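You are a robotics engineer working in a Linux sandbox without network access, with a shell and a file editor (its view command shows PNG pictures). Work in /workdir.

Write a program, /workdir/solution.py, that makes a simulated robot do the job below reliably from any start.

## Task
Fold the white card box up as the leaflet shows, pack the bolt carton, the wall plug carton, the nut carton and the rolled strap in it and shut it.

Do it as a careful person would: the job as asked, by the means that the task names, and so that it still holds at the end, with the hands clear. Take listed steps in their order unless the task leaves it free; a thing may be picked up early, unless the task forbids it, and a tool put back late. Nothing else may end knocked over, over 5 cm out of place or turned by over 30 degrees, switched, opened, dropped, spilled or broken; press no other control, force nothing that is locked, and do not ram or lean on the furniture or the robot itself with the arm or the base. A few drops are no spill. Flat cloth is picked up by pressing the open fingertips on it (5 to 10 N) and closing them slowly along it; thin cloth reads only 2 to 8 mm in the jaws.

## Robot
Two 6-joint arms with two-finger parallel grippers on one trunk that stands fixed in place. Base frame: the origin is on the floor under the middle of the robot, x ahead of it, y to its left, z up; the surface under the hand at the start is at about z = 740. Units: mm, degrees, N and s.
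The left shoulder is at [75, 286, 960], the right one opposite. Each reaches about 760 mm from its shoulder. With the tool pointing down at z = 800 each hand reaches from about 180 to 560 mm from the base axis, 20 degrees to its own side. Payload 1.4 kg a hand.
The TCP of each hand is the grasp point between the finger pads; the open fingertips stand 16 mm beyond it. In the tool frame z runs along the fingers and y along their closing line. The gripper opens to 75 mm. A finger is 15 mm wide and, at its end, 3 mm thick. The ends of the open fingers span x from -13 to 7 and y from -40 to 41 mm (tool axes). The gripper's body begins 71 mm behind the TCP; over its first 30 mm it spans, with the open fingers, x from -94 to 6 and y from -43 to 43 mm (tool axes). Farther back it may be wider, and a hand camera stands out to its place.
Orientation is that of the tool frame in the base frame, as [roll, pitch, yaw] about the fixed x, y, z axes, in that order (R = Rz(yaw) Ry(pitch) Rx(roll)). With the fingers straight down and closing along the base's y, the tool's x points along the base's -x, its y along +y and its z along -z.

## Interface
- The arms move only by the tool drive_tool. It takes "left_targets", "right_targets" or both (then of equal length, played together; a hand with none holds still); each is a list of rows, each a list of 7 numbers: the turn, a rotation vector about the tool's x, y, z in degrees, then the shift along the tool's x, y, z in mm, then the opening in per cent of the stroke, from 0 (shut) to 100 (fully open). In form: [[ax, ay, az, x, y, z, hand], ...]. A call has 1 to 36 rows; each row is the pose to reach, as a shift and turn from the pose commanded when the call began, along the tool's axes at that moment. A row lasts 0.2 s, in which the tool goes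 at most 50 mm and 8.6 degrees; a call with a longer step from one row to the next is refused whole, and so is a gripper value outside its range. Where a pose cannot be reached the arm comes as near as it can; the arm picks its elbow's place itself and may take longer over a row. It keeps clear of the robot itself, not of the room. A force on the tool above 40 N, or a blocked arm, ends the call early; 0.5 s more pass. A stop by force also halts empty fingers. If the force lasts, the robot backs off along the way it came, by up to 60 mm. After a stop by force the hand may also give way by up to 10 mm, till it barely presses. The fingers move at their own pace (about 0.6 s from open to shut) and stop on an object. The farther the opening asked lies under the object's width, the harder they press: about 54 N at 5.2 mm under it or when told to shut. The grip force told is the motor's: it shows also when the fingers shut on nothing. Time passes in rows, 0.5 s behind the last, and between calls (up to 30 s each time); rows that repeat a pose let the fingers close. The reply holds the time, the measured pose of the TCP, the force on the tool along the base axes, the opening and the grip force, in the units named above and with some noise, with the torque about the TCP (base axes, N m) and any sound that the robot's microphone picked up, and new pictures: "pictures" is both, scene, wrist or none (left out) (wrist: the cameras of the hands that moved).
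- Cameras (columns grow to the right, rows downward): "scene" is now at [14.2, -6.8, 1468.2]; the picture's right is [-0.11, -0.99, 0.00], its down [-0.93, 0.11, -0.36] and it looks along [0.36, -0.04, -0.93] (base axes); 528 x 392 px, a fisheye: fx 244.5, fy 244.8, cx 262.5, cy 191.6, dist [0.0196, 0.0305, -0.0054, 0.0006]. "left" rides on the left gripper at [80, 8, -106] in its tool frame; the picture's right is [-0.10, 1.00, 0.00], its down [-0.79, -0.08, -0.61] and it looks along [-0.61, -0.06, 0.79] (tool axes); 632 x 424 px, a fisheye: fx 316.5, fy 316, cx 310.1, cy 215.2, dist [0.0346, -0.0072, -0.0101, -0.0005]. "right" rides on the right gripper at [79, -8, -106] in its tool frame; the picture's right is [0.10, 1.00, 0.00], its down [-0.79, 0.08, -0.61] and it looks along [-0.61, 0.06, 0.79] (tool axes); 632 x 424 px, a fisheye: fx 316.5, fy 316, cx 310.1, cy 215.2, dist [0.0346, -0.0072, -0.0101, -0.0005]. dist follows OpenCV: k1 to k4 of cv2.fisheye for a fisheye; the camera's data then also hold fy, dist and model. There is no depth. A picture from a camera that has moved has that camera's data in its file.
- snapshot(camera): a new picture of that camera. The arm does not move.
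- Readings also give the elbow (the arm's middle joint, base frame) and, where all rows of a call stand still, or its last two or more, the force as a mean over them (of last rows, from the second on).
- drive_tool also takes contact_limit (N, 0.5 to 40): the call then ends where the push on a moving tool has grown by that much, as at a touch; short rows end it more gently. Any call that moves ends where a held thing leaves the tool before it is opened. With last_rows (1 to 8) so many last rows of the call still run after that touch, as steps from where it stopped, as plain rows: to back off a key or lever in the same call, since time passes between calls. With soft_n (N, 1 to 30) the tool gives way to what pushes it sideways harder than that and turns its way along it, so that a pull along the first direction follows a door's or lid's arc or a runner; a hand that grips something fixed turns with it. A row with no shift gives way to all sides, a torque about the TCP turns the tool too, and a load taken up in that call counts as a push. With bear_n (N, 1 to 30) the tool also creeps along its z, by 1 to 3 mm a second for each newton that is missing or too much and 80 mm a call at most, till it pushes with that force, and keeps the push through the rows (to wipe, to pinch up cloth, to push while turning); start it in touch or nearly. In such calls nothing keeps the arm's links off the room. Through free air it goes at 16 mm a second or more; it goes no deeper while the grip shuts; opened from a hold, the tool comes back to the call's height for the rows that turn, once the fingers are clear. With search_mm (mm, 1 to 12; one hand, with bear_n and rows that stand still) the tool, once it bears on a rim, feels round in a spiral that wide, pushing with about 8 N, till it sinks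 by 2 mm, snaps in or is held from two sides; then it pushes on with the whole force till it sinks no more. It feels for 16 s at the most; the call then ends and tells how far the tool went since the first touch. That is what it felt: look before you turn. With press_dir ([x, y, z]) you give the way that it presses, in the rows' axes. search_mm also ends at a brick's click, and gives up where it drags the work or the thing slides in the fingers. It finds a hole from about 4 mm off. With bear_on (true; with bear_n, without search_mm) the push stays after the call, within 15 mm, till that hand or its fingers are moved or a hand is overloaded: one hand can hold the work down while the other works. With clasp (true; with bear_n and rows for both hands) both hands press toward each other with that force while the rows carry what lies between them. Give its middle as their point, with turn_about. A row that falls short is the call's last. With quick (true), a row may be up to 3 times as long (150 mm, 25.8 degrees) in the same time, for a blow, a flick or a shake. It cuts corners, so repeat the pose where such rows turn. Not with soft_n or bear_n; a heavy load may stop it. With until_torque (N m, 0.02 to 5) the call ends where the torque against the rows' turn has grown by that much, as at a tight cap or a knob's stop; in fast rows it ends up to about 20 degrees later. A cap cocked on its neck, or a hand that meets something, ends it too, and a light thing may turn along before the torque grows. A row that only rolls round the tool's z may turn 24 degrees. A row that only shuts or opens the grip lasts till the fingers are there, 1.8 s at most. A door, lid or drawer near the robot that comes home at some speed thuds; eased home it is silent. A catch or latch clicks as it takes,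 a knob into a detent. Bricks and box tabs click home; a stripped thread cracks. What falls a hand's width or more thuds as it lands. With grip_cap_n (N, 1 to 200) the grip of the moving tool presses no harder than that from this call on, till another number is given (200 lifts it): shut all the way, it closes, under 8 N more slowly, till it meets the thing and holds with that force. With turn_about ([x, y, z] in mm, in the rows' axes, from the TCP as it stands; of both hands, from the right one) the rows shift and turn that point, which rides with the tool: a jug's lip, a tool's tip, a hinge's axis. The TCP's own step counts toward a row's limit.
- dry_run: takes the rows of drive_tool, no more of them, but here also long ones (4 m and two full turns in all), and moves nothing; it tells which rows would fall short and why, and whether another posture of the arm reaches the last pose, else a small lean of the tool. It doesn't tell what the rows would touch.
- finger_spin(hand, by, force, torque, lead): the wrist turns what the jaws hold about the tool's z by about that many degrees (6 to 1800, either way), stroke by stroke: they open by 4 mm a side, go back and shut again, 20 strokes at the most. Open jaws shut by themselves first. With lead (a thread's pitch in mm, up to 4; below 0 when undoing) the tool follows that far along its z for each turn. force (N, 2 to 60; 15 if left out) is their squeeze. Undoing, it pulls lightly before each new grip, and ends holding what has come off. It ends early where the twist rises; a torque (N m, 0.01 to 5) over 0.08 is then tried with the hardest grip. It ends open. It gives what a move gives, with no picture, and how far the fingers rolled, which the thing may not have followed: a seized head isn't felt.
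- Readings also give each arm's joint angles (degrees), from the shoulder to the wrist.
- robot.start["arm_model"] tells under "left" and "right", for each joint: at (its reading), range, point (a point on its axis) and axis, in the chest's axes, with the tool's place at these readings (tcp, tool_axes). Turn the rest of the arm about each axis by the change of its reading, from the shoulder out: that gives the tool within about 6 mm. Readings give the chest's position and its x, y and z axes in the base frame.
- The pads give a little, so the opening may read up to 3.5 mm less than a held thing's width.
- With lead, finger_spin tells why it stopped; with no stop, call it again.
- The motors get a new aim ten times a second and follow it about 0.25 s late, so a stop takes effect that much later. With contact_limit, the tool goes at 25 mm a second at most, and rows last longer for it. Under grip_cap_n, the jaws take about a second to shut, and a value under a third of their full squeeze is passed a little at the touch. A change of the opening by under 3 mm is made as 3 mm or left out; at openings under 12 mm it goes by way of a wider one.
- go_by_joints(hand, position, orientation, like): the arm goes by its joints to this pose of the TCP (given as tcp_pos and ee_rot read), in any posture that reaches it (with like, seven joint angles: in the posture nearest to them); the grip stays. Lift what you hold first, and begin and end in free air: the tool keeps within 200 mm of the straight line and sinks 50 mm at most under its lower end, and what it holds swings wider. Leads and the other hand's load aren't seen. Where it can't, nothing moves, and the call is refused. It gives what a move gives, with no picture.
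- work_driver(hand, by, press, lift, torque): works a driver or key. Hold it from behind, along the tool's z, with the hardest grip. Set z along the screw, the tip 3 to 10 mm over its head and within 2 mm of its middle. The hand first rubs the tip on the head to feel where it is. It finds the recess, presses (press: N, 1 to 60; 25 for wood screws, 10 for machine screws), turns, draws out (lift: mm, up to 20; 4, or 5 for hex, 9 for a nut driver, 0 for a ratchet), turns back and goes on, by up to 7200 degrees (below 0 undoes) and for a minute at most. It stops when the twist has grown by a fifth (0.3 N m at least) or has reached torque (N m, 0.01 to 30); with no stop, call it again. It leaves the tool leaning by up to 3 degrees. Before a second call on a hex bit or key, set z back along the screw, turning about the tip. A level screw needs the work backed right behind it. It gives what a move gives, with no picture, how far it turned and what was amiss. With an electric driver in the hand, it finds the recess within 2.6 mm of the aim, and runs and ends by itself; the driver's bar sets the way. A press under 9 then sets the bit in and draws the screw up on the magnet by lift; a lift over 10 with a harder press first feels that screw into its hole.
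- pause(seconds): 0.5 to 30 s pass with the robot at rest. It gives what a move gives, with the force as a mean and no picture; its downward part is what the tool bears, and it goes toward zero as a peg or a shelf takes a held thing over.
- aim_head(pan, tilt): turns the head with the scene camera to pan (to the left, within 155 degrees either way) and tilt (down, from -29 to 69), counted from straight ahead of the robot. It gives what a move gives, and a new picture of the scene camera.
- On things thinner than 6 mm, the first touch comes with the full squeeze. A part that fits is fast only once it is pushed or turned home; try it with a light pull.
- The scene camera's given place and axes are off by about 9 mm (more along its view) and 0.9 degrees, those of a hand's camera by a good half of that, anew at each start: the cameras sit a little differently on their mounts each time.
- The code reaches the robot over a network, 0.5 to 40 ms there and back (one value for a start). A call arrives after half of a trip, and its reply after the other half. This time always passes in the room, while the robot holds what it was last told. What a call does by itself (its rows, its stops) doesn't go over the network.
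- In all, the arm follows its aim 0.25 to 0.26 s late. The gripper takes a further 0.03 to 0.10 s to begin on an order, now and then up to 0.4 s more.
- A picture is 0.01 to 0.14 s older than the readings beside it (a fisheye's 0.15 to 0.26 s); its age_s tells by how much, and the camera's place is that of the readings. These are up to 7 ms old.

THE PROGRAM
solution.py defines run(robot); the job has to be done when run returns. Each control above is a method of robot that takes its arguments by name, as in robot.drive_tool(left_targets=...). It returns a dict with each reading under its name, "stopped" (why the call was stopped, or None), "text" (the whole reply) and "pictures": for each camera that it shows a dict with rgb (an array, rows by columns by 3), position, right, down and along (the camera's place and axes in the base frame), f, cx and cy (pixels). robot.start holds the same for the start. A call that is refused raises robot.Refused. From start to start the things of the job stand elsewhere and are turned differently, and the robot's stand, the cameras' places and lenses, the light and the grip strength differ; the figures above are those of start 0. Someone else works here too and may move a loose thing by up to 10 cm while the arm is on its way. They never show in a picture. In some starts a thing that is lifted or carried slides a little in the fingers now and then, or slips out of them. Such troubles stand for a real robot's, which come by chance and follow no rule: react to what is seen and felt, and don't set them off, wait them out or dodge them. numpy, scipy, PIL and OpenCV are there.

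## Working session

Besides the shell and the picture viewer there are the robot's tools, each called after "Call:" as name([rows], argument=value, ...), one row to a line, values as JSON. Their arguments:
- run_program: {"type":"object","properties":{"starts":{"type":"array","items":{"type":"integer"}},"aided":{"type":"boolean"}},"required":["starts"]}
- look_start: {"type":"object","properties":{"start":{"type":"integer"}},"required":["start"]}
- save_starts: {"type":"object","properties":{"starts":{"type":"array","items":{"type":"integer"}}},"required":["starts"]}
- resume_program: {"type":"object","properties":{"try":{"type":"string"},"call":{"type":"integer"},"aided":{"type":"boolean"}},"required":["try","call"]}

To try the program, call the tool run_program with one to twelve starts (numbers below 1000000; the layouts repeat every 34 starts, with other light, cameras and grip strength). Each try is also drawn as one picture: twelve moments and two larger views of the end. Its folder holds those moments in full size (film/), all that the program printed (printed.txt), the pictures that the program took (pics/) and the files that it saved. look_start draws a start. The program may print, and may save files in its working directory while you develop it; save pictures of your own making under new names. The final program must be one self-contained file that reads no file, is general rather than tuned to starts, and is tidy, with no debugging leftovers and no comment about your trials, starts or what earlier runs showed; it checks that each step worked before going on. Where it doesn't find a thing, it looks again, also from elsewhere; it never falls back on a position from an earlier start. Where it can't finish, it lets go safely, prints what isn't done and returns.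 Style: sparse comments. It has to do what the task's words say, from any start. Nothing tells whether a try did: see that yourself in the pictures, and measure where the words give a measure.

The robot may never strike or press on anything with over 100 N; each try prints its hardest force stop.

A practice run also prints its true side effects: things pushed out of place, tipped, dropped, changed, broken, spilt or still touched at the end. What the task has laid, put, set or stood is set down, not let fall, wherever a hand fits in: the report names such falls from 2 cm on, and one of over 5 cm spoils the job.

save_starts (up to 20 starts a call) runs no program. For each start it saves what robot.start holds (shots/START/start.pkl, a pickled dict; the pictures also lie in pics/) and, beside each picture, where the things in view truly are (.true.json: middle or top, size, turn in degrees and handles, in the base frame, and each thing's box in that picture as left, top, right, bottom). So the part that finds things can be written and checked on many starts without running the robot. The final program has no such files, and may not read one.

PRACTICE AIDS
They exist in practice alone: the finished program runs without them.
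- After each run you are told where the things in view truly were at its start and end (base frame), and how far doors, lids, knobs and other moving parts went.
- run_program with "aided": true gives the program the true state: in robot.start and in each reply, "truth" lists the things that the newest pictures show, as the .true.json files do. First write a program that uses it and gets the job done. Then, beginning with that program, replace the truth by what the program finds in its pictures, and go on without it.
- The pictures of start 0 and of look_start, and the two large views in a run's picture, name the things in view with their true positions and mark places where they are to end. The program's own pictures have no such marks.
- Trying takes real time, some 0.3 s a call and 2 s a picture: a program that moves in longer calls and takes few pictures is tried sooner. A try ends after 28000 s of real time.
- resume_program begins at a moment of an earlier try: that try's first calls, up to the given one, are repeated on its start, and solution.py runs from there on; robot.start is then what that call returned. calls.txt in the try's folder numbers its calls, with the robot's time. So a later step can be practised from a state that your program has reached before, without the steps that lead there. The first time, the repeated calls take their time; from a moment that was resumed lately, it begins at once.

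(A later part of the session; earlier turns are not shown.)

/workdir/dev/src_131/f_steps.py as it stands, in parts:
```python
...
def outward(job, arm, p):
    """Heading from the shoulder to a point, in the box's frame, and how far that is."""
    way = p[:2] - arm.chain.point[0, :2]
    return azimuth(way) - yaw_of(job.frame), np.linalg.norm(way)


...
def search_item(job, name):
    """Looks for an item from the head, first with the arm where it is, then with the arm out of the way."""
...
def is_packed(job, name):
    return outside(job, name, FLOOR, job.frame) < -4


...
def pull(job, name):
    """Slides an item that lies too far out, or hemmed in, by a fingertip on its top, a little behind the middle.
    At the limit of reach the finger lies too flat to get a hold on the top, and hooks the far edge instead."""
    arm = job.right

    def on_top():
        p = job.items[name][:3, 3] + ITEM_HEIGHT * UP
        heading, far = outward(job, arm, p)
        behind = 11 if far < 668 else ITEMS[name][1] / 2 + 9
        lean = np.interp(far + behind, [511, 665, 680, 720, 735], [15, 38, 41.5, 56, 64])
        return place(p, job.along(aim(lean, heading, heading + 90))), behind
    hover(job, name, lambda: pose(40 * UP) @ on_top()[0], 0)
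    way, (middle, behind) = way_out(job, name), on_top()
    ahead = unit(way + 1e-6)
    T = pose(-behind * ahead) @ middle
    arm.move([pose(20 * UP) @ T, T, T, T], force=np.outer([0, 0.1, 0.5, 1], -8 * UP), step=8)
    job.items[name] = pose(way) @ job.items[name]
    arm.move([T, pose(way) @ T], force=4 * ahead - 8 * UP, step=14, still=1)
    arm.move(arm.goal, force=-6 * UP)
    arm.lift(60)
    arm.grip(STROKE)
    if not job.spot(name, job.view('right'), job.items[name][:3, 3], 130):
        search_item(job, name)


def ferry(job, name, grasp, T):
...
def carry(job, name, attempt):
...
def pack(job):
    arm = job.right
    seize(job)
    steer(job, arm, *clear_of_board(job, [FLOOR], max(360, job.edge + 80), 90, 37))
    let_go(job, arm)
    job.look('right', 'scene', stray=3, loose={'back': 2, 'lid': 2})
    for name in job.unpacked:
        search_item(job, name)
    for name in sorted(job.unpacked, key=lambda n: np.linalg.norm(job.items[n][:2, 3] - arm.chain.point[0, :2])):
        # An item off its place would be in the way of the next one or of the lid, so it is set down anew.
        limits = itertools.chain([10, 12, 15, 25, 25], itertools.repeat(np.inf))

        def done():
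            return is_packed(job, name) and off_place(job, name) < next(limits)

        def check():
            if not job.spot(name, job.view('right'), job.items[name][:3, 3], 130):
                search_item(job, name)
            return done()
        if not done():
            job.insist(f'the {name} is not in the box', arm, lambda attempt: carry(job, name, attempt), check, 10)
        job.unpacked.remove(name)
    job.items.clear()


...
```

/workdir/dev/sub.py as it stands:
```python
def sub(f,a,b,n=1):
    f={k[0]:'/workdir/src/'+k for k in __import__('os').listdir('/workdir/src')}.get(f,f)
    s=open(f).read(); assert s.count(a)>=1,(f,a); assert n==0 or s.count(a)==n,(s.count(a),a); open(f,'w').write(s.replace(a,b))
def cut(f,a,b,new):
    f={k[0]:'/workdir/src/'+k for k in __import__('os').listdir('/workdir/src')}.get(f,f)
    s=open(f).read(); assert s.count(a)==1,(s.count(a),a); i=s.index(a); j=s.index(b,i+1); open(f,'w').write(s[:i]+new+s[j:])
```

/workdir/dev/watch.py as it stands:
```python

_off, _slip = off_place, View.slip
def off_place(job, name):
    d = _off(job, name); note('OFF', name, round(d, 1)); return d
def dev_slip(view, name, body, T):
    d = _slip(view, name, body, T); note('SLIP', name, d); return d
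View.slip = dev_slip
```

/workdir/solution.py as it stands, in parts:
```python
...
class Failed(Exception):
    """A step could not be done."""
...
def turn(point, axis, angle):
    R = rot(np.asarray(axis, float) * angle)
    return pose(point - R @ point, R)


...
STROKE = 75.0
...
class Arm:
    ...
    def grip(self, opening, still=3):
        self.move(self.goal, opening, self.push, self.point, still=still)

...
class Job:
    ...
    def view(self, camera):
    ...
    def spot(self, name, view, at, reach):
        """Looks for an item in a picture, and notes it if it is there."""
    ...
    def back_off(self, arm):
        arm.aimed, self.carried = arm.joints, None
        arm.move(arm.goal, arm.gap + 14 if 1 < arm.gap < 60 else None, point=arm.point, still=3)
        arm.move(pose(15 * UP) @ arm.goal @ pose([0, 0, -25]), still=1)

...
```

```bash
cd /workdir; cat > /tmp/e.py <<'E'
exec(open('/workdir/dev/sub.py').read())
cut('f', "    for name in sorted(job.unpacked, key=lambda n: np.linalg.norm(job.items[n][:2, 3]", "    job.items.clear()", '''    tries = dict.fromkeys(job.unpacked, 0)
    # An item off its place would be in the way of the next one or of the lid, so it is set down anew.
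    limits = {name: itertools.chain([10, 12, 15, 25, 25], itertools.repeat(np.inf)) for name in job.unpacked}

    def rank(name):
        """The nearest goes first, but one that holds things up waits till the others have had their turn."""
        return not is_packed(job, name), tries[name] // 3, outward(job, arm, job.items[name][:3, 3])[1]
    while job.unpacked:
        name = min(job.unpacked, key=rank)
        if is_packed(job, name) and off_place(job, name) < next(limits[name]):
            job.unpacked.remove(name)
            continue
        if tries[name] == 12:
            raise Failed(f'the {name} is not in the box')
        try:
            carry(job, name, tries[name])
        except Stopped:
            job.back_off(arm)
        tries[name] += 1
        find_again(job, name)
''')
sub('f', """    arm.grip(STROKE)
    if not job.spot(name, job.view('right'), job.items[name][:3, 3], 130):
        search_item(job, name)

""", """    arm.grip(STROKE)

""")
sub('f', """        find_again(job, name)
""", """        if not job.spot(name, job.view('right'), job.items[name][:3, 3], 130):
            search_item(job, name)
""")
E
python3 /tmp/e.py; sed -n '/^def pull/,/^# Shutting/p' src/f_steps.py | sed -n '14,22p;95,140p'; sh dev/mk.sh "" 131_start700 pack; cat dev/watch.py >> solution.py; python3 -c "import solution"
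```

```text
    ahead = unit(way + 1e-6)
    T = pose(-behind * ahead) @ middle
    arm.move([pose(20 * UP) @ T, T, T, T], force=np.outer([0, 0.1, 0.5, 1], -8 * UP), step=8)
    job.items[name] = pose(way) @ job.items[name]
    arm.move([T, pose(way) @ T], force=4 * ahead - 8 * UP, step=14, still=1)
    arm.move(arm.goal, force=-6 * UP)
    arm.lift(60)
    arm.grip(STROKE)



def pack(job):
    arm = job.right
    seize(job)
    steer(job, arm, *clear_of_board(job, [FLOOR], max(360, job.edge + 80), 90, 37))
    let_go(job, arm)
    job.look('right', 'scene', stray=3, loose={'back': 2, 'lid': 2})
    for name in job.unpacked:
        search_item(job, name)
    tries = dict.fromkeys(job.unpacked, 0)
    # An item off its place would be in the way of the next one or of the lid, so it is set down anew.
    limits = {name: itertools.chain([10, 12, 15, 25, 25], itertools.repeat(np.inf)) for name in job.unpacked}

    def rank(name):
        """The nearest goes first, but one that holds things up waits till the others have had their turn."""
        return not is_packed(job, name), tries[name] // 3, outward(job, arm, job.items[name][:3, 3])[1]
    while job.unpacked:
        name = min(job.unpacked, key=rank)
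        if is_packed(job, name) and off_place(job, name) < next(limits[name]):
            job.unpacked.remove(name)
            continue
        if tries[name] == 12:
            raise Failed(f'the {name} is not in the box')
        try:
            carry(job, name, tries[name])
        except Stopped:
            job.back_off(arm)
        tries[name] += 1
        if not job.spot(name, job.view('right'), job.items[name][:3, 3], 130):
            search_item(job, name)
    job.items.clear()


# Shutting
resume 131_start700 288
```

Call:
resume_program(try="131_start700", call=288, aided=true)

```text
start 700: the program ran to its end; ended at 1049 s after 234 calls; force stops 0; side effects: none; picture: runs/132_start700/film.png
truly, at the start (base frame, mm): white card box middle [447.0, 210.0, 741.0], turned -4.0 degrees; bolt carton middle [502.0, -140.0, 763.0], turned 87.0 degrees; white card box inside top [447.0, 212.0, 743.0], turned -4.0 degrees; wall plug carton middle [576.0, -125.0, 763.0], turned 87.0 degrees; nut carton middle [645.0, -179.0, 763.0], turned 87.0 degrees; rolled strap middle [710.0, -108.0, 763.0], turned 87.0 degrees; wax tin middle [420.0, -315.0, 761.0], turned -90.0 degrees; white card box left front ear middle [312.0, 117.0, 741.0], turned to -0.0 degrees (shut 90.0, open 0.0); white card box left side middle [319.0, 219.0, 741.0], turned to -0.0 degrees (shut 90.0, open 0.0); white card box front wall middle [440.0, 107.0, 741.0], turned to -0.0 degrees (shut 90.0, open 0.0); white card box wall top middle [438.0, 78.0, 741.0], turned to -0.0 degrees (shut 90.0, open 0.0); white card box inner wall middle [436.0, 48.0, 741.0], turned to -0.0 degrees (shut 90.0, open 0.0); wax pad middle [380.0, -388.0, 750.0], turned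 -90.0 degrees; white card box left back ear middle [326.0, 321.0, 741.0], turned to 0.0 degrees (shut 90.0, open 0.0); fittings board middle [607.0, -147.0, 746.0], turned 87.0 degrees; white card box back wall middle [454.0, 313.0, 741.0], turned to -0.0 degrees (shut 90.0, open 0.0)
truly, at the end (base frame, mm): wax tin lid middle [420.0, -460.0, 746.0], turned -90.0 degrees; wax pad middle [380.0, -388.0, 750.0], turned -90.0 degrees; wax tin middle [420.0, -315.0, 761.0], turned -90.0 degrees; white card box back wall middle [405.0, 246.0, 768.0], turned to 89.0 degrees (shut 90.0, open 0.0); white card box left lid wing middle [315.0, 164.0, 772.0], turned to 88.0 degrees (shut 90.0, open 0.0); white card box lid middle [412.0, 176.0, 792.0], turned to 92.8 degrees (shut 90.0, open 0.0); white card box left side middle [311.0, 160.0, 768.0], turned to 89.5 degrees (shut 90.0, open 0.0); duster middle [620.0, -396.0, 762.0], its own corners [[696.0, -474.0, 741.0], [727.0, -362.0, 743.0], [573.0, -338.0, 741.0], [548.0, -529.0, 741.0]], 28% lying open; white card box right side middle [514.0, 179.0, 768.0], turned to 89.5 degrees (shut 90.0, open 0.0)
truly, parts that move: white card box left front ear turns from 90 (shut) to 0 (open) degrees: -0 at the start, -4.5 to 151.5 on the way, 89.6 at the end; white card box left side turns from 90 (shut) to 0 (open) degrees: -0 at the start, -0 to 136.8 on the way, 89.5 at the end; white card box front wall turns from 90 (shut) to 0 (open) degrees: -0 at the start, -2.7 to 90.5 on the way, 89.5 at the end; white card box wall top turns from 90 (shut) to 0 (open) degrees: -0 at the start, -0.3 to 97.1 on the way, 86 at the end; white card box inner wall turns from 90 (shut) to 0 (open) degrees: -0 at the start, -1.6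 to 109.2 on the way, 93.2 at the end; white card box left back ear turns from 90 (shut) to 0 (open) degrees: 0 at the start, -4.5 to 152.1 on the way, 91.4 at the end; white card box back wall turns from 90 (shut) to 0 (open) degrees: -0 at the start, -1.3 to 90.5 on the way, 89 at the end; white card box left lid wing turns from 90 (shut) to 0 (open) degrees: 0 at the start, 0 to 144.4 on the way, 88 at the end
all steps done
```

```bash
cd /workdir; sed -n '/== pack/,/== shut/p' runs/132_start700/notes.txt | grep -E "^\[[0-9]+\] (pack|dev_run|search|OFF|SLIP|  !!)" | grep -v "False False" | cut -c1-130; python3 dev/t_pull.py 132 2>&1 | grep -v "Warn\|print(" | cut -c1-110; cat dev/crowd.py | head -60; sed -n 1,60p dev/fake.py | cut -c1-200
```

```text
[293] pack rs q 83 0.78 [368  88  37   0] err [-4.8  0.9 -0.  -0. ] wall=89(90) top=88(87) inner=91(92) back=27(29) lid=30 flap=51
[296] search_item<pack spot bolt carton scene [ 498. -136.  752.] ('err', array([-3.8,  3.7,  0.4]), -2, 'tilt', 0)
[297] search_item<pack spot wall plug carton scene [ 548. -166.  752.] ('err', array([-0.1,  4.6,  0.4]), -4, 'tilt', 0)
[298] search_item<pack spot nut carton scene [ 640. -173.  752.] ('err', array([-4.7,  5.6,  0.4]), -8, 'tilt', 0)
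[299] search_item<pack spot rolled strap scene [ 703. -103.  752.] ('err', array([-6.7,  4.6,  0.4]), -87, 'tilt', 0)
[307] pack spot bolt carton right [ 499. -179.  752.] ('err', array([-5.4,  2.7,  0.4]), 0, 'tilt', 0)
[315] pack spot bolt carton right [ 499. -179.  752.] ('err', array([-4.6,  3.5,  0.4]), 0, 'tilt', 0)
[323] pack spot bolt carton right [ 499. -179.  752.] ('err', array([-5.4,  3.5,  0.4]), 0, 'tilt', 0)
[331] pack spot wall plug carton right [ 571. -187.  752.] ('err', array([-5.7,  2.4,  0.4]), 3, 'tilt', 0)
[339] pack spot wall plug carton right [ 570. -187.  752.] ('err', array([-5.5,  1.6,  0.4]), 0, 'tilt', 0)
[347] pack spot wall plug carton right [ 569. -186.  752.] ('err', array([-6.7,  2.8,  0.4]), 0, 'tilt', 0)
[355] pack spot nut carton right [ 653. -196.  752.] ('err', array([-8.2,  3.6,  0.4]), 0, 'tilt', 0)
[363] pack spot nut carton right [ 658. -191.  752.] ('err', array([-6.6,  0.1,  0.4]), -3, 'tilt', 0)
[371] pack spot nut carton right [ 660. -195.  752.] ('err', array([-8.6,  3.1,  0.4]), 0, 'tilt', 0)
[379] pack spot rolled strap right [634. -94. 752.] ('err', array([-6.7,  1.2,  0.4]), -87, 'tilt', 0)
[387] pack spot rolled strap right [ 647. -103.  752.] ('err', array([-11.3,   4.8,   0.4]), -87, 'tilt', 0)
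[395] pack spot rolled strap right [ 636. -100.  752.] ('err', array([-8.1, -0.8,  0.4]), -88, 'tilt', 0)
[401] SLIP bolt carton 2
[410] pack spot bolt carton right [362.  48. 743.] ('err', array([-8.8, -2.9, -0.3]), 1, 'tilt', 0)
[410] OFF bolt carton 5.8
[418] pack spot wall plug carton right [ 499. -188.  752.] ('err', array([-5.4,  1.3,  0.4]), 0, 'tilt', 0)
[424] SLIP wall plug carton 4
[433] pack spot wall plug carton right [318.  83. 743.] ('err', array([-5.9, -1.5,  0.2]), -1, 'tilt', 0)
[433] OFF wall plug carton 3.4
[441] pack spot rolled strap right [ 499. -186.  752.] ('err', array([-9. ,  1.3,  0.4]), -88, 'tilt', 0)
[448] pack spot rolled strap right [ 496. -187.  752.] ('err', array([-9.2,  1.1,  0.4]), -87, 'tilt', 0)
[460] pack spot rolled strap right [433.  97. 743.] ('err', array([-7.3, -3.3,  0.2]), 57, 'tilt', 0)
[460] OFF rolled strap 3.7
[468] pack spot nut carton right [ 499. -186.  752.] ('err', array([-7.4,  1.3,  0.4]), 1, 'tilt', 0)
[473] SLIP nut carton 4
[482] pack spot nut carton right [369. 119. 743.] ('err', array([-8.2, -4.6,  0. ]), 1, 'tilt', 0)
[482] OFF nut carton 2.8
132_start700 302 bolt  far 449 skid -4.0 side 0.5 dz -3.0 way 43 slip along 1.1 across 1.5 F [-1.9 -1.7 16.7]
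132_start700 310 bolt  far 447 skid -3.5 side 0.2 dz -3.4 way 1 slip along 1.1 across 0.0 F [-0.3 -1.9 15.8]
132_start700 318 bolt  far 447 skid -5.1 side -0.2 dz -3.5 way 2 slip along 1.6 across 0.0 F [-3.  -1.7 12.6]
132_start700 326 wall  far 475 skid -3.4 side -0.7 dz -3.8 way 33 slip along -1.1 across -0.2 F [-4.  -1.8 11.
132_start700 334 wall  far 516 skid -3.0 side 1.8 dz -3.4 way 1 slip along 1.5 across 0.6 F [-0.8 -0.3 13.7]
132_start700 342 wall  far 516 skid -3.6 side 1.3 dz -4.3 way 1 slip along 1.2 across 0.0 F [-2.1 -0.7 13.5]
132_start700 350 nut c far 567 skid -2.3 side 1.1 dz -3.4 way 26 slip along 0.1 across 0.1 F [-4.8 -2.6 17. ]
132_start700 358 nut c far 580 skid -2.0 side 1.6 dz -3.2 way 7 slip along -2.7 across -2.1 F [-3.1 -0.5 11.5]
132_start700 366 nut c far 590 skid -0.6 side 0.9 dz -3.1 way 6 slip along -1.4 across -2.5 F [-4.7 -3.1 16. ]
132_start700 374 rolle far 659 skid 1.8 side 2.0 dz -1.1 way 71 slip along 0.4 across 1.9 F [-3.2 -0.7 10.5]
132_start700 382 rolle far 584 skid 0.4 side 0.8 dz -2.2 way 20 slip along -1.8 across -1.1 F [-4.7 -2.9 13.4]
132_start700 390 rolle far 608 skid 0.7 side 2.3 dz -2.2 way 16 slip along -0.5 across 3.1 F [-2.3 -1.1 12.8]
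132_start700 413 wall  far 514 skid -3.2 side 1.4 dz -4.0 way 70 slip along -1.8 across -1.7 F [-2.  -1.7 15.2
132_start700 436 rolle far 600 skid 2.3 side 1.4 dz -2.5 way 165 slip along 2.8 across 2.0 F [-2.6 -2.2 13. ]
132_start700 463 nut c far 602 skid -1.6 side 0.5 dz -2.8 way 161 slip along -1.9 across 1.0 F [-7.2 -2.2 13.3

def crowd(job):
    global way_out
    b = job.items.get('bolt carton', np.eye(4))[:2, 3]
    if min(np.linalg.norm(b - p) for p in ([614, -214], [522, -155])) < 20: return
    let_go(job, job.right); job.park(job.right)
    for name in ITEMS: search_item(job, name)
    rng = np.random.default_rng(int(abs(job.robot.start['left_tcp_pos'][0]) * 10))
    B, W, N, R = ITEMS
    plans = [[(W, B)], [(N, W)], [(W, B), (N, W)], [(N, W), (R, N)], [(B, W), (N, W)], [(R, N), (W, N)]]
    keep = way_out
    for a, to in plans[rng.integers(len(plans))]:
        gap = rng.choice([-3, 3, 8, 14, 20])
        def way_out(job, name):
            d = unit((job.items[to] - job.items[a])[:3, 3] * [1, 1, 0]); rim = apply(job.items[a], rim_of(a)); o = apply(job.items[to], ITEMS[to][0])[:, :2]
            t = next(t for t in range(200) if outline_distance(o, (rim + t * d)[:, :2]).min() <= gap)
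            note('CROWD', a, 'to', to, 'gap', gap, 'way', t); return t * d
        pull(job, a)
    way_out = keep
    job.park(job.right)
STEPS.insert([s for s, _ in STEPS].index(pack), (crowd, 'crowd'))
import pickle
"""Kinematic stand-in for the robot: fake.py layouts... ; checks reach and clearances offline."""
import sys,pickle,os,inspect,numpy as np
sys.path.insert(0,'/workdir')
import solution as S
from scipy.spatial.transform import Rotation as Rot
if os.environ.get('TRUE'): S.SOFT[:]=0; S.FLEX[:]=0
LY=pickle.load(open('/workdir/dev/layouts.pkl','rb'))
class Fake:
    class Refused(Exception): pass
    def __init__(s,n=0):
        s.start=pickle.load(open(f'/workdir/shots/{n}/start.pkl','rb')); s.r=dict(s.start); s.r['text']=''; s.r['pictures']={}; s.r['stopped']=None
        s.ch={h:S.Chain(s.start,h) for h in S.HANDS}; s.q={h:s.ch[h].at for h in S.HANDS}; s.cmd={h:S.read_pose(s.r,h) for h in S.HANDS}
    def drive_tool(s,**k):
        for h in S.HANDS:
            rows=k.get(h+'_targets')
            if not rows: continue
            assert len(rows)<=36,len(rows)
            A=s.cmd[h]
            for w in rows:
                T=A@S.pose(w[3:6],S.rot(w[:3])); s.q[h],e=s.ch[h].ik(T,s.q[h])
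            s.cmd[h]=T; s.r=dict(s.r); g=w[6]*.75; at=S.where()
            s.r[h+'_opening']=9 if 2<g<7 else 22 if 'carry' in at and round(g)==15 else g
            s.r[h+'_tcp_pos']=T[:3,3]; s.r[h+'_ee_rot']=Rot.from_matrix(T[:3,:3]).as_euler('xyz',degrees=True); s.r[h+'_joint angles']=np.insert(s.q[h],2,0)
        return s.r
    def __getattr__(s,n): return lambda **k:s.r
def after(name,effect):
    f=getattr(S,name)
    def dev_g(job,*a,**k):
        r=f(job,*a,**k); effect(job,*a); return r
    setattr(S,name,dev_g)
def put(job,**k):
    for n,v in k.items(): job.belief[n.replace('_',' ')]=v
after('lift_side',lambda j,a,s,*_: put(j,**{'near_side' if s<0 else 'far_side':24}))
after('bend_side',lambda j,a,s,*_: put(j,**{'near_side' if s<0 else 'far_side':84}))
after('fold_ear',lambda j,a,s,t,side,ear: put(j,**{ear:88}))
after('lift_front',lambda j,*_: put(j,wall=15)); after('crease_top',lambda j,*_: put(j,top=55,wall=13))
after('lock_tabs',lambda j,*_: setattr(j,'clicks',j.clicks+2))
after('fold_wing',lambda j,a,s,w,*_: put(j,**{w:85})); after('bend_flap',lambda j,*_: put(j,back=32,lid=25,flap=56)); after('tuck_flap',lambda j,*_: put(j,lid=80,flap=92)); after('press_lid',lambda j,
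class DV: hidden=np.zeros((9,9)); project=lambda p:p[:,:2]*0; likeness=lambda n:-np.ones((9,9)); slip=lambda *a:0; name='x'
S.Job.look=lambda *a,**k:None; S.Job.view=lambda *a:DV; S.Belief.fit_fingers=lambda *a:None; S.Job.spot=lambda *a:True
after('roll_front',lambda j,*_: put(j,top=72,inner=106)); S.take_stock=lambda job:None
def survey(job):
    t=LY[N]; b=t['white card box']; job.belief['box']=[*b['centre'][:2],b['yaw']]
    for a in job.arms: job.park(a)
    job.edge=t['edge'] or 210; job.board=S.pose([*t['fittings board']['centre'][:2],752],S.rz(t['fittings board']['yaw']))
    for k in S.ITEMS: job.items[k]=S.pose([*t[k]['centre'][:2],752],S.rz(t[k]['yaw']))
S.STEPS[0]=(survey,''); S.RESUME=None; S.UNTIL=''; S.save=lambda:None
if __name__=='__main__':
    for N in map(int,sys.argv[1:]):
        os.makedirs(f'/tmp/fk/{N}',exist_ok=True); os.chdir(f'/tmp/fk/{N}'); print('layout',N,LY[N]['edge'],end=': ')
        S.run(Fake(N)); W={}; pickle.dump([(l['at'],l['want']['left'],l['want']['right']) for l in S.D.log if l['name']=='drive_tool'],open(f'/tmp/fk/{os.environ.get("TAG","x")}{N}.pkl','wb'))
        for l in open('notes.txt'):
            if 'LOW' in l:
                k=tuple(l.split()[3:5]); v=np.array(l.split('[')[2].split(']')[0].split(),float); W[k]=np.minimum(W.get(k,v),v)
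            elif 'FAILED' in l: print(l[:200],end='')
        for k,v in W.items(): print('  ',*k,*[f'{n}={x:.0f}' for n,x,m in zip('elbow gap limit plate block'.split(),v,[30,15,1,4,3]) if x<m],flush=True)
```

```bash
cd /workdir && cat src/?_*.py > solution.py && python3 -c "import solution; print('ok')" && wc -l solution.py && awk 'length>120' solution.py | wc -l && grep -n -i -E "debug|TODO|dev/|truth|pickle|open\(" solution.py | head
```

```text
ok
2116 solution.py
0
```

```bash
cd /workdir && grep -n "^def \|^class " src/f_steps.py | head -100
```

```text
5:def find_edge(view, bench):
15:def survey(job):
32:def take_stock(job):
42:def calibrate(job, arm, poses):
52:def ease(arm, path):
64:def outward(job, arm, p):
70:def hold(job, arm, p, R, force, opening=0, against=(0, 0, 0)):
80:def clear_of_board(job, outlines, x, y, yaw):
88:def drag_blank(job, within, near_work=False):
124:def prepare(job):
142:def radial(s, angle):
146:def lower_tip(R, opening=STROKE):
151:def catch(job, arm, edge, inward, R, push, attempt):
162:def lift_side(job, arm, s, hinge, attempt):
178:def bend_side(job, arm, s, hinge, start, most):
206:def fold_sides(job):
229:def fold_ear(job, arm, s, t, side, ear, most=152):
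247:def fold_ears(job):
271:def on_front(wall, top, inner, r, panel='inner'):
277:def lift_front(job, arm, attempt, push=14, rise=77):
290:def crease_top(job, arm, pin):
314:def roll_plan(job, wall, top, inner):
344:def roll_front(job, arm):
359:def lock_tabs(job, arm, pincher, attempt):
380:def fold_front(job):
439:def wall_grasp(u, lean):
443:def take_wall(job, arm, u, lean):
458:def steer(job, arm, x=None, y=None, yaw=None, tilt=0):
469:def let_go(job, arm):
475:def hand_over(job):
484:def seize(job, u=-45, lean=36):
492:def raise_back(job, arm, holder):
515:def fold_back(job):
528:def fold_wing(job, arm, s, wing, most=148):
546:def fold_wings(job):
563:def bend_flap(job, arm):
583:def fold_flap(job):
598:def search_item(job, name):
612:def outside(job, name, outline, frame):
617:def is_packed(job, name):
621:def off_place(job, name):
628:def jaws_for(job, name):
632:def rim_of(name):
637:def best_grasp(job, name, grasp):
653:def hover(job, name, target, opening):
670:def way_out(job, name):
686:def pull(job, name):
709:def ferry(job, name, grasp, T):
722:def lower(arm, T, aside=0):
732:def pick_up(job, name, grasp, leeway):
751:def carry(job, name, attempt):
782:def pack(job):
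816:def on_lid(job, back, lid, r):
824:def lower_lid(job, arm, backer):
845:def tuck_flap(job, arm, holder, push):
874:def press_lid(job, arm, holder, push):
891:def shut(job):
936:def slide_in(job):
964:def withdraw(job):
978:def run(robot):
```

```bash
cd /workdir && sed -n 594,1010p src/f_steps.py
```

```text
# Packing

def search_item(job, name):
    """Looks for an item from the head, first with the arm where it is, then with the arm out of the way."""
    for reach in (160, 420):
        at = job.items.get(name, job.board)[:3, 3]
        if job.spot(name, job.view('scene'), at, reach):
            return
        job.park(job.right)
    for lean, heading in ((10, 20), (25, 45), (30, 0)):
        job.travel(job.right, place([350, -120, 930], aim(lean, heading, 180 + heading)), STROKE)
        if job.spot(name, job.view('right'), at, 300):
            return
    raise Failed(f'the {name} is nowhere to be seen')


def outside(job, name, outline, frame):
    """How far an item's middle lies outside an outline that is given in a frame."""
    return outline_distance(apply(frame, outline)[:, :2], job.items[name][None, :2, 3])[0]


def is_packed(job, name):
    return outside(job, name, FLOOR, job.frame) < -4


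def off_place(job, name):
    """How far an item's sides lie from where they belong in the box."""
    outline, _, middle = ITEMS[name]
    seen = apply(inv(job.frame) @ job.items[name], outline) - [*middle, 0]
    return np.abs([seen.min(0) - outline.min(0), seen.max(0) - outline.max(0)])[:, :2].max()


def jaws_for(job, name):
    return min(STROKE, ITEMS[name][1] + (13 if is_packed(job, name) else 34))


def rim_of(name):
    outline = ITEMS[name][0]
    return np.linspace(outline, np.roll(outline, 1, 0), 5).reshape(-1, 3)


def best_grasp(job, name, grasp):
    """The margin and the pose of the best way to take an item: easy, with room for the fingers, not far round,
    and not by the strap's buckle. In the box the fingers may brush its walls and the other items."""
    def margin(T):
        hand = hand_beads(T, jaws_for(job, name))
        room = min(block_gap(hand, job.item_blocks(name)), *card_gaps(hand, unfold(job.frame, job.angles)).values())
        return min(ease(job.right, [pose(70 * UP) @ T, T]), 2 + 5 * room + 35 * is_packed(job, name))

    def merit(margin, T):
        twist, by_buckle = apart(job.right.goal, T)[1], abs(T[:3, 1] @ job.buckle) > 0.7
        return min(margin, 25) - twist / 40 + (-15 if by_buckle else 12 * (twist < 10 and margin > 6))
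    angles = range(0, 360, 30 if name == 'rolled strap' else 180)
    poses = [job.items[name] @ pose(R=rz(angle)) @ grasp for angle in angles]
    return max(((margin(T), T) for T in poses), key=lambda option: merit(*option))


def hover(job, name, target, opening):
    """Brings the right hand over an item and makes sure of where that and its neighbours lie."""
    for _ in range(4):
        T = target()
        job.travel(job.right, T, opening)
        view = job.view('right')
        if not job.spot(name, view, job.items[name][:3, 3], 130):
            search_item(job, name)
            continue
        for other in job.unpacked:
            if other != name:
                job.spot(other, view, job.items[name][:3, 3], 90)
        if max(apart(T, target())) < 15:
            return
    raise Failed(f'the {name} does not keep still')


def way_out(job, name):
    """The shift that takes an item to a place within easy reach and clear of the rest, on the ground it lies on."""
    item, others, bench = job.items[name], job.item_blocks(name), job.belief['bench']
    rim = apply(item, rim_of(name))
    spots = apply(job.board, [(u, v, 0) for u in range(-45, 46, 15) for v in range(-100, 101, 10)])
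    if item[2, 3] < bench + BOARD_HEIGHT and outside(job, name, BOARD, job.board) > 0:
        spots = np.array([(job.edge + x, item[1, 3] + y, 0) for x in range(60, 330, 15) for y in range(-90, 91, 15)])
        others = job.blocks(name) + [(apply(job.frame, OPEN_BOX)[:, :2], bench + 60)]

    def cost(way):
        gaps = [block_gap(np.c_[rim + t * way, np.zeros(len(rim))], others) for t in (0.25, 0.5, 0.75, 1)]
        far = np.linalg.norm((item[:3, 3] + way - job.right.chain.point[0])[:2])
        return max(far, 450) + 0.3 * np.linalg.norm(way) + 6 * max(0, 40 - gaps[-1]) + 50 * gaps.count(0)
    return min((spots - item[:3, 3]) * [1, 1, 0], key=cost)


def pull(job, name):
    """Slides an item that lies too far out, or hemmed in, by a fingertip on its top, a little behind the middle.
    At the limit of reach the finger lies too flat to get a hold on the top, and hooks the far edge instead."""
    arm = job.right

    def on_top():
        p = job.items[name][:3, 3] + ITEM_HEIGHT * UP
        heading, far = outward(job, arm, p)
        behind = 11 if far < 668 else ITEMS[name][1] / 2 + 9
        lean = np.interp(far + behind, [511, 665, 680, 720, 735], [15, 38, 41.5, 56, 64])
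        return place(p, job.along(aim(lean, heading, heading + 90))), behind
    hover(job, name, lambda: pose(40 * UP) @ on_top()[0], 0)
    way, (middle, behind) = way_out(job, name), on_top()
    ahead = unit(way + 1e-6)
    T = pose(-behind * ahead) @ middle
    arm.move([pose(20 * UP) @ T, T, T, T], force=np.outer([0, 0.1, 0.5, 1], -8 * UP), step=8)
    job.items[name] = pose(way) @ job.items[name]
    arm.move([T, pose(way) @ T], force=4 * ahead - 8 * UP, step=14, still=1)
    arm.move(arm.goal, force=-6 * UP)
    arm.lift(60)
    arm.grip(STROKE)


def ferry(job, name, grasp, T):
    """Carries the held item to above a pose, low over the bench and just high enough over the box's walls."""
    arm, rim = job.right, rim_of(name)
    path = [arm.goal] + [arm.chain.fk(q)[0] for q in between(arm.aimed, arm.reach(pose(70 * UP) @ T), 2)]
    for G in path:
        clear = outline_distance(FLOOR[:, :2], apply(inv(job.frame) @ G @ inv(grasp), rim)[:, :2]).min()
        G[2, 3] = job.belief['bench'] + grasp[2, 3] + np.interp(clear, [35, 70], [76, 49])
    arm.move(path[0], step=15)
    job.items[name] = path[len(path) // 2] @ inv(grasp)
    arm.move(path, still=2)
    job.items[name] = arm.goal @ inv(grasp)


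def lower(arm, T, aside=0):
    """Lowers the held item until it rests on something; the last of the way it comes in from aside."""
    height = arm.goal[2, 3] - T[2, 3]
    for shifts in ([aside + (height - 8) * UP, aside + 6 * UP], [5 * UP, 0 * UP]):
        with contextlib.suppress(Stopped):
            arm.move([pose(shift) @ T for shift in shifts], step=15, still=2, force=[0 * UP, -UP], contact_limit=12)
        if not arm.busy or arm.tool[2, 3] > T[2, 3] + 12:
            return


def pick_up(job, name, grasp, leeway):
    """Grips an item by its middle and gives the pose in which it did, or None."""
    arm, width, jaws = job.right, ITEMS[name][1], jaws_for(job, name)
    hover(job, name, lambda: pose(55 * UP) @ best_grasp(job, name, grasp)[1], jaws)
    margin, source = best_grasp(job, name, grasp)
    if margin < 3:
        return None
    arm.move([pose(30 * UP) @ source, source], step=15, still=2, contact_limit=15)
    arm.grip(ITEM_HEIGHT - 7, 4)
    if name == 'rolled strap' and arm.gap > width - 1.6 and not job.buckle.any():
        job.buckle = source[:3, 1]
    elif min(abs(arm.gap - width), abs(arm.gap - ITEM_HEIGHT - 1)) < 5:
        body = solid(rim_of(name), ITEM_HEIGHT)[0]
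        if name == 'rolled strap' or job.view('right').slip(name, body, arm.tool @ inv(grasp)) < leeway:
            return source
    arm.grip(jaws)
    arm.lift(70)


def carry(job, name, attempt):
    arm = job.right

    def in_box(grasp):
        return job.frame @ pose([*ITEMS[name][2], CARD]) @ grasp
    grasp = max((place([3, 0, 8], aim(lean, 0, 180)) for lean in range(8, 46, 4)),
                key=lambda grasp: min(ease(arm, [pose(80 * UP) @ in_box(grasp), in_box(grasp)]), 10))
    if ease(arm, [pose(75 * UP) @ in_box(grasp), in_box(grasp)]) < 1:
        raise Failed('the box is out of reach')
    if best_grasp(job, name, grasp)[0] < 6:
        if outside(job, name, OPEN_BOX, job.frame) < 30:
            return job.travel(arm, pose(75 * UP) @ in_box(grasp), STROKE)
        return pull(job, name)
    source = pick_up(job, name, grasp, 16 + 3 * attempt)
    if source is None:
        return
    job.carried = name
    try:
        ferry(job, name, grasp, in_box(grasp))
        job.look('right', stray=2)
        # Sliding in from the side wall leaves room there for the lid's wing.
        lower(arm, in_box(grasp), job.along(9 * np.sign(ITEMS[name][2][0]) * ACROSS))
    finally:
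        if arm.busy and arm.tool[2, 3] > max(in_box(grasp)[2, 3] + 12, source[2, 3] + 6):
            ferry(job, name, grasp, source)
            lower(arm, source)
        job.items[name], job.carried = arm.tool @ inv(grasp), None
        arm.grip(max(arm.gap, ITEM_HEIGHT) + 11)
        arm.lift(85 + min(0, in_box(grasp)[2, 3] - arm.goal[2, 3]))


def pack(job):
    arm = job.right
    seize(job)
    steer(job, arm, *clear_of_board(job, [FLOOR], max(360, job.edge + 80), 90, 37))
    let_go(job, arm)
    job.look('right', 'scene', stray=3, loose={'back': 2, 'lid': 2})
    for name in job.unpacked:
        search_item(job, name)
    tries = dict.fromkeys(job.unpacked, 0)
    # An item off its place would be in the way of the next one or of the lid, so it is set down anew.
    limits = {name: itertools.chain([10, 12, 15, 25, 25], itertools.repeat(np.inf)) for name in job.unpacked}

    def rank(name):
        """The nearest goes first, but one that holds things up waits till the others have had their turn."""
        return not is_packed(job, name), tries[name] // 3, outward(job, arm, job.items[name][:3, 3])[1]
    while job.unpacked:
        name = min(job.unpacked, key=rank)
        if is_packed(job, name) and off_place(job, name) < next(limits[name]):
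            job.unpacked.remove(name)
            continue
        if tries[name] == 12:
            raise Failed(f'the {name} is not in the box')
        try:
            carry(job, name, tries[name])
        except Stopped:
            job.back_off(arm)
        tries[name] += 1
        if not job.spot(name, job.view('right'), job.items[name][:3, 3], 130):
            search_item(job, name)
    job.items.clear()


# Shutting

def on_lid(job, back, lid, r):
    """Pose, opening and force with which one finger bears on the lid while the other backs the wall."""
    poses, R = unfold(job.frame, dict(back=back, lid=lid)), job.frame[:3, :3] @ aim(52, -90, 180)
    r = min(r, 36.5 / np.sin(np.radians(max(lid, 1))))
    push = 110 / (r + 50 * (back < 88)) * (poses['lid'][:3, 2] - 0.4 * poses['lid'][:3, 1])
    return touching(poses, 'lid', [0, 129.9 + r, 0], R, 62, [0, -31, 16]), 62, push


def lower_lid(job, arm, backer):
    """Brings the lid most of the way down, while the other hand keeps the box from sliding."""
    v, tip = job.along(ALONG), np.array([0, -31, 16])
    stop = job.at([0, -79, 36], aim(56, 60, 150))
    job.travel(backer, pose(-20 * v) @ stop, 0)
    backer.move(stop, force=1.5 * v, step=10, still=1)
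    back, lid = job.angles['back'], job.angles['lid']
    low = max(58, lid + 3)
    plan = [on_lid(job, *state) for state in np.r_[np.linspace((back, lid, 70), (90, min(lid + 10, low), 52), 14),
                                                   np.linspace((90, min(lid + 13, low), 51), (90, low, 43), 8)]]
    job.travel(arm, pose(30 * v) @ plan[0][0], plan[0][1])
    arm.play(plan[:7], point=tip)
    backer.move(stop, force=3.5 * v)
    arm.play(plan[7:], point=tip, still=2)
    backer.move([stop, pose(-45 * v) @ stop], step=15)
    job.belief.reset('back', 89, 0.5)
    job.belief.reset('lid', low + 1, 0.5)
    if apart(arm.tool, arm.goal)[0] > 16:
        raise Stopped('the lid does not come down')


def tuck_flap(job, arm, holder, push):
    """One finger bends the flap in, the other then takes the lid down until the flap is behind the front wall."""
    R, wide, narrow = aim(46, 84, 174), 48, 31
    tip = lower_tip(R, narrow)

    def at(lid, flap, opening, push=0, down=0):
        p = apply(unfold(np.eye(4), dict(back=90, lid=lid, flap=flap))['flap'], [0, 301, 0])
        return job.at(p, R, lower_tip(R, opening)), opening, job.along(push * unit([0, 76.6, 55] - p) - down * UP)
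    job.travel(arm, pose(job.along([0, -45, 10])) @ at(60, 57, wide)[0], wide)
    job.look(arm.h, 'scene', stray=3, loose={'back': 2, 'lid': 5, 'flap': 3})
    lid, flap = job.angles['lid'], job.angles['flap']
    plan = [at(lid, flap + more, wide, force) for more, force in ((0, 0), (6, 3), (16, 4))]
    plan += [at(lid, angle, wide, push) for angle in np.linspace(flap + 28, 98, 3)]
    plan += [at(max(lid, angle), 112, opening, push) for angle, opening in ((61, wide), (62, 40), (63, narrow))]
    plan += [at(max(lid, angle), 112, narrow, push, down) for angle, down in ((68, 1), (74, 2), (80, 3))]
    arm.move(plan[0][0] @ pose([0, 0, -20]))
    arm.play(plan, point=tip, still=2)
    lag = (arm.goal - arm.tool)[:3, 3]
    caught = max(lag @ job.along(ALONG), -lag[2]) > 6
    if not caught:
        holder.move(pose(-13 * UP) @ holder.goal, force=holder.push - 2 * UP, point=holder.point, still=1)
    arm.move([arm.goal, arm.goal @ pose([0, 0, -75])], point=tip, step=12, still=2)
    if caught:
        raise Stopped('the flap is caught')
    job.belief.reset('back', 87, 2)
    inside, outside = {'lid': (77, 88), 'flap': (90, 92)}, {'lid': (66, 86), 'flap': (30, 55)}
    job.look(arm.h, 'scene', stray=3, unknown=[inside, outside])


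def press_lid(job, arm, holder, push):
    """Presses the tucked lid home, and tells by the fingertips' height whether it went all the way."""
    R = job.frame[:3, :3] @ aim(36, 70, 160)
    path = [touching(unfold(job.frame, dict(back=90, lid=lid)), 'lid', [0, 240, 0], R) for lid in (56, 72, 83, 88, 88)]
    if holder.busy:
        arm.move(pose((path[0][2, 3] - arm.goal[2, 3]) * UP) @ arm.goal, 0)
    else:
        job.park(holder)
        job.travel(arm, path[0], 0)
    arm.move(path, force=np.outer([0, 0, 2, 2.5, push], job.along([0, -0.5, -1])), step=14, still=3)
    home = apply(inv(job.frame) @ arm.tool, TIP)[2] < 60
    if holder.busy:
        holder.move([holder.goal, holder.goal @ pose([0, 0, -60])], point=holder.point)
    arm.lift(90)
    return home


def shut(job):
    left, right = job.arms
    down = {'back': (88, 88), 'lid': (77, 92), 'flap': (87, 87)}
    sprung = {'back': (32, 62), 'lid': (24, 60), 'flap': (15, 59)}
    pressed = False

    def is_tucked():
        return job.angles['flap'] > 72 and job.angles['back'] + job.angles['lid'] > 158

    def close(attempt):
        nonlocal pressed
        pressed = False
        if not is_tucked():
            seize(job)
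            steer(job, right, *clear_of_board(job, [FLOOR], max(410, job.edge + 65), 170, 4))
            let_go(job, right)
            job.look('right', 'scene', stray=3, loose={'back': 3, 'lid': 3, 'flap': 3})
            lower_lid(job, left, right)
            tuck_flap(job, right, left, 6 + attempt)
        pressed = is_tucked() and press_lid(job, right, left, 3 + attempt)

    def is_covered():
        view, grid = job.view('scene'), np.mgrid[-90:91:6, -60:61:6, 25:26].reshape(3, -1).T
        uv = view.project(apply(job.frame, grid))
        showing = sum((sample(view.likeness(name), uv, 0) > 0).sum() for name in ITEMS)
        return showing < 10 and sample(view.hidden, uv, 1).mean() < 0.3

    def is_shut():
        if left.busy:
            job.back_off(left)
        job.park(right)
        job.look('scene', stray=3, unknown=down if pressed and is_covered() else [down, sprung])
        if is_tucked():
            # Seen from behind, a lid that is ajar stands out against the bench.
            job.travel(left, job.at([0, 70, 150], aim(10, -90, 130)), STROKE)
            job.look('left', stray=3, unknown=down)
        else:
            job.travel(left, job.at([-140, 70, 160], aim(18, 0, 180)), STROKE)
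            job.look('left', 'scene', stray=3, unknown=[down, sprung])
            job.park(left)
        return pressed and is_tucked() and job.angles['back'] + job.angles['lid'] > 176
    if job.angles['back'] < 45 or not is_shut():
        job.insist('the lid is not shut', right, close, is_shut)


def slide_in(job):
    """Pushes the shut box back where it overhangs the bench's edge."""
    left = job.left

    def overhang():
        return job.edge + 102 - job.frame[0, 3]

    def push(_):
        inward, way = job.along(ACROSS), overhang() + 10
        T = touching(unfold(job.frame, job.angles), 'near side', [-120, 0, 0], job.frame[:3, :3] @ aim(20, 0, 90))
        job.travel(left, pose(-20 * inward) @ T, 0)
        job.belief.reset('box', job.belief['box'] + [*(way * inward[:2]), 0], [6, 4, 3])
        left.move([pose(d * inward) @ T for d in (0, way, way, way - 20)], step=10, still=1)

    def check():
        job.travel(left, job.at([-60, 70, 150], aim(10, -90, 130)), STROKE)
        job.look('left', 'scene', stray=3)
        return overhang() < 15
    if overhang() >= 15:
        job.insist('the box overhangs the bench', left, push, check, 2)


STEPS = [(survey, 'finding the things'), (prepare, 'laying the blank ready'), (fold_sides, 'the sides'),
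         (fold_ears, 'the ears'), (fold_front, 'the front wall'), (fold_back, 'the back wall'),
         (fold_wings, "the lid's wings"), (fold_flap, "the lid's flap"), (pack, 'packing'), (shut, 'shutting the lid'),
         (slide_in, "sliding the box in from the bench's edge")]


def withdraw(job):
    """Lets go of everything and takes both hands away."""
    for arm in job.arms:
        try:
            if arm is job.right and arm.busy and job.belief['tilt'] > 5:
                steer(job, arm)
            if arm.busy:
                job.back_off(arm)
            job.park(arm)
        except (Failed, job.robot.Refused) as trouble:
            print(f'The {arm.h} arm stays where it is: {trouble}.')
    job.belief.reset('tilt', 0, 0.05)


def run(robot):
    """Each step picks up where things stand, so after a setback it is simply begun again."""
    job, steps, setbacks = Job(robot), list(STEPS), 0
    while steps:
        try:
            steps[0][0](job)
            del steps[0]
        except (Failed, robot.Refused, np.linalg.LinAlgError) as trouble:
            withdraw(job)
            setbacks += 1
            if setbacks > 5:
                print(f'Stopped: {trouble}. Not done: ' + ', '.join(what for _, what in steps) + '.')
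                return
    withdraw(job)
```

```bash
cd /workdir && cp solution.py dev/cand_133.py && cp -r src dev/src_133 && python3 -c "
for s in [710805, 354591, 789591, 334265, 26841, 376637, 683965, 572584, 387864, 898343, 169591]: print(s, s%34)
print([s for s in range(4000,4034) if s%34 in (8,20)])"
```

```text
710805 1
354591 5
789591 9
334265 11
26841 15
376637 19
683965 21
572584 24
387864 26
898343 29
169591 33
[4020, 4032]
```

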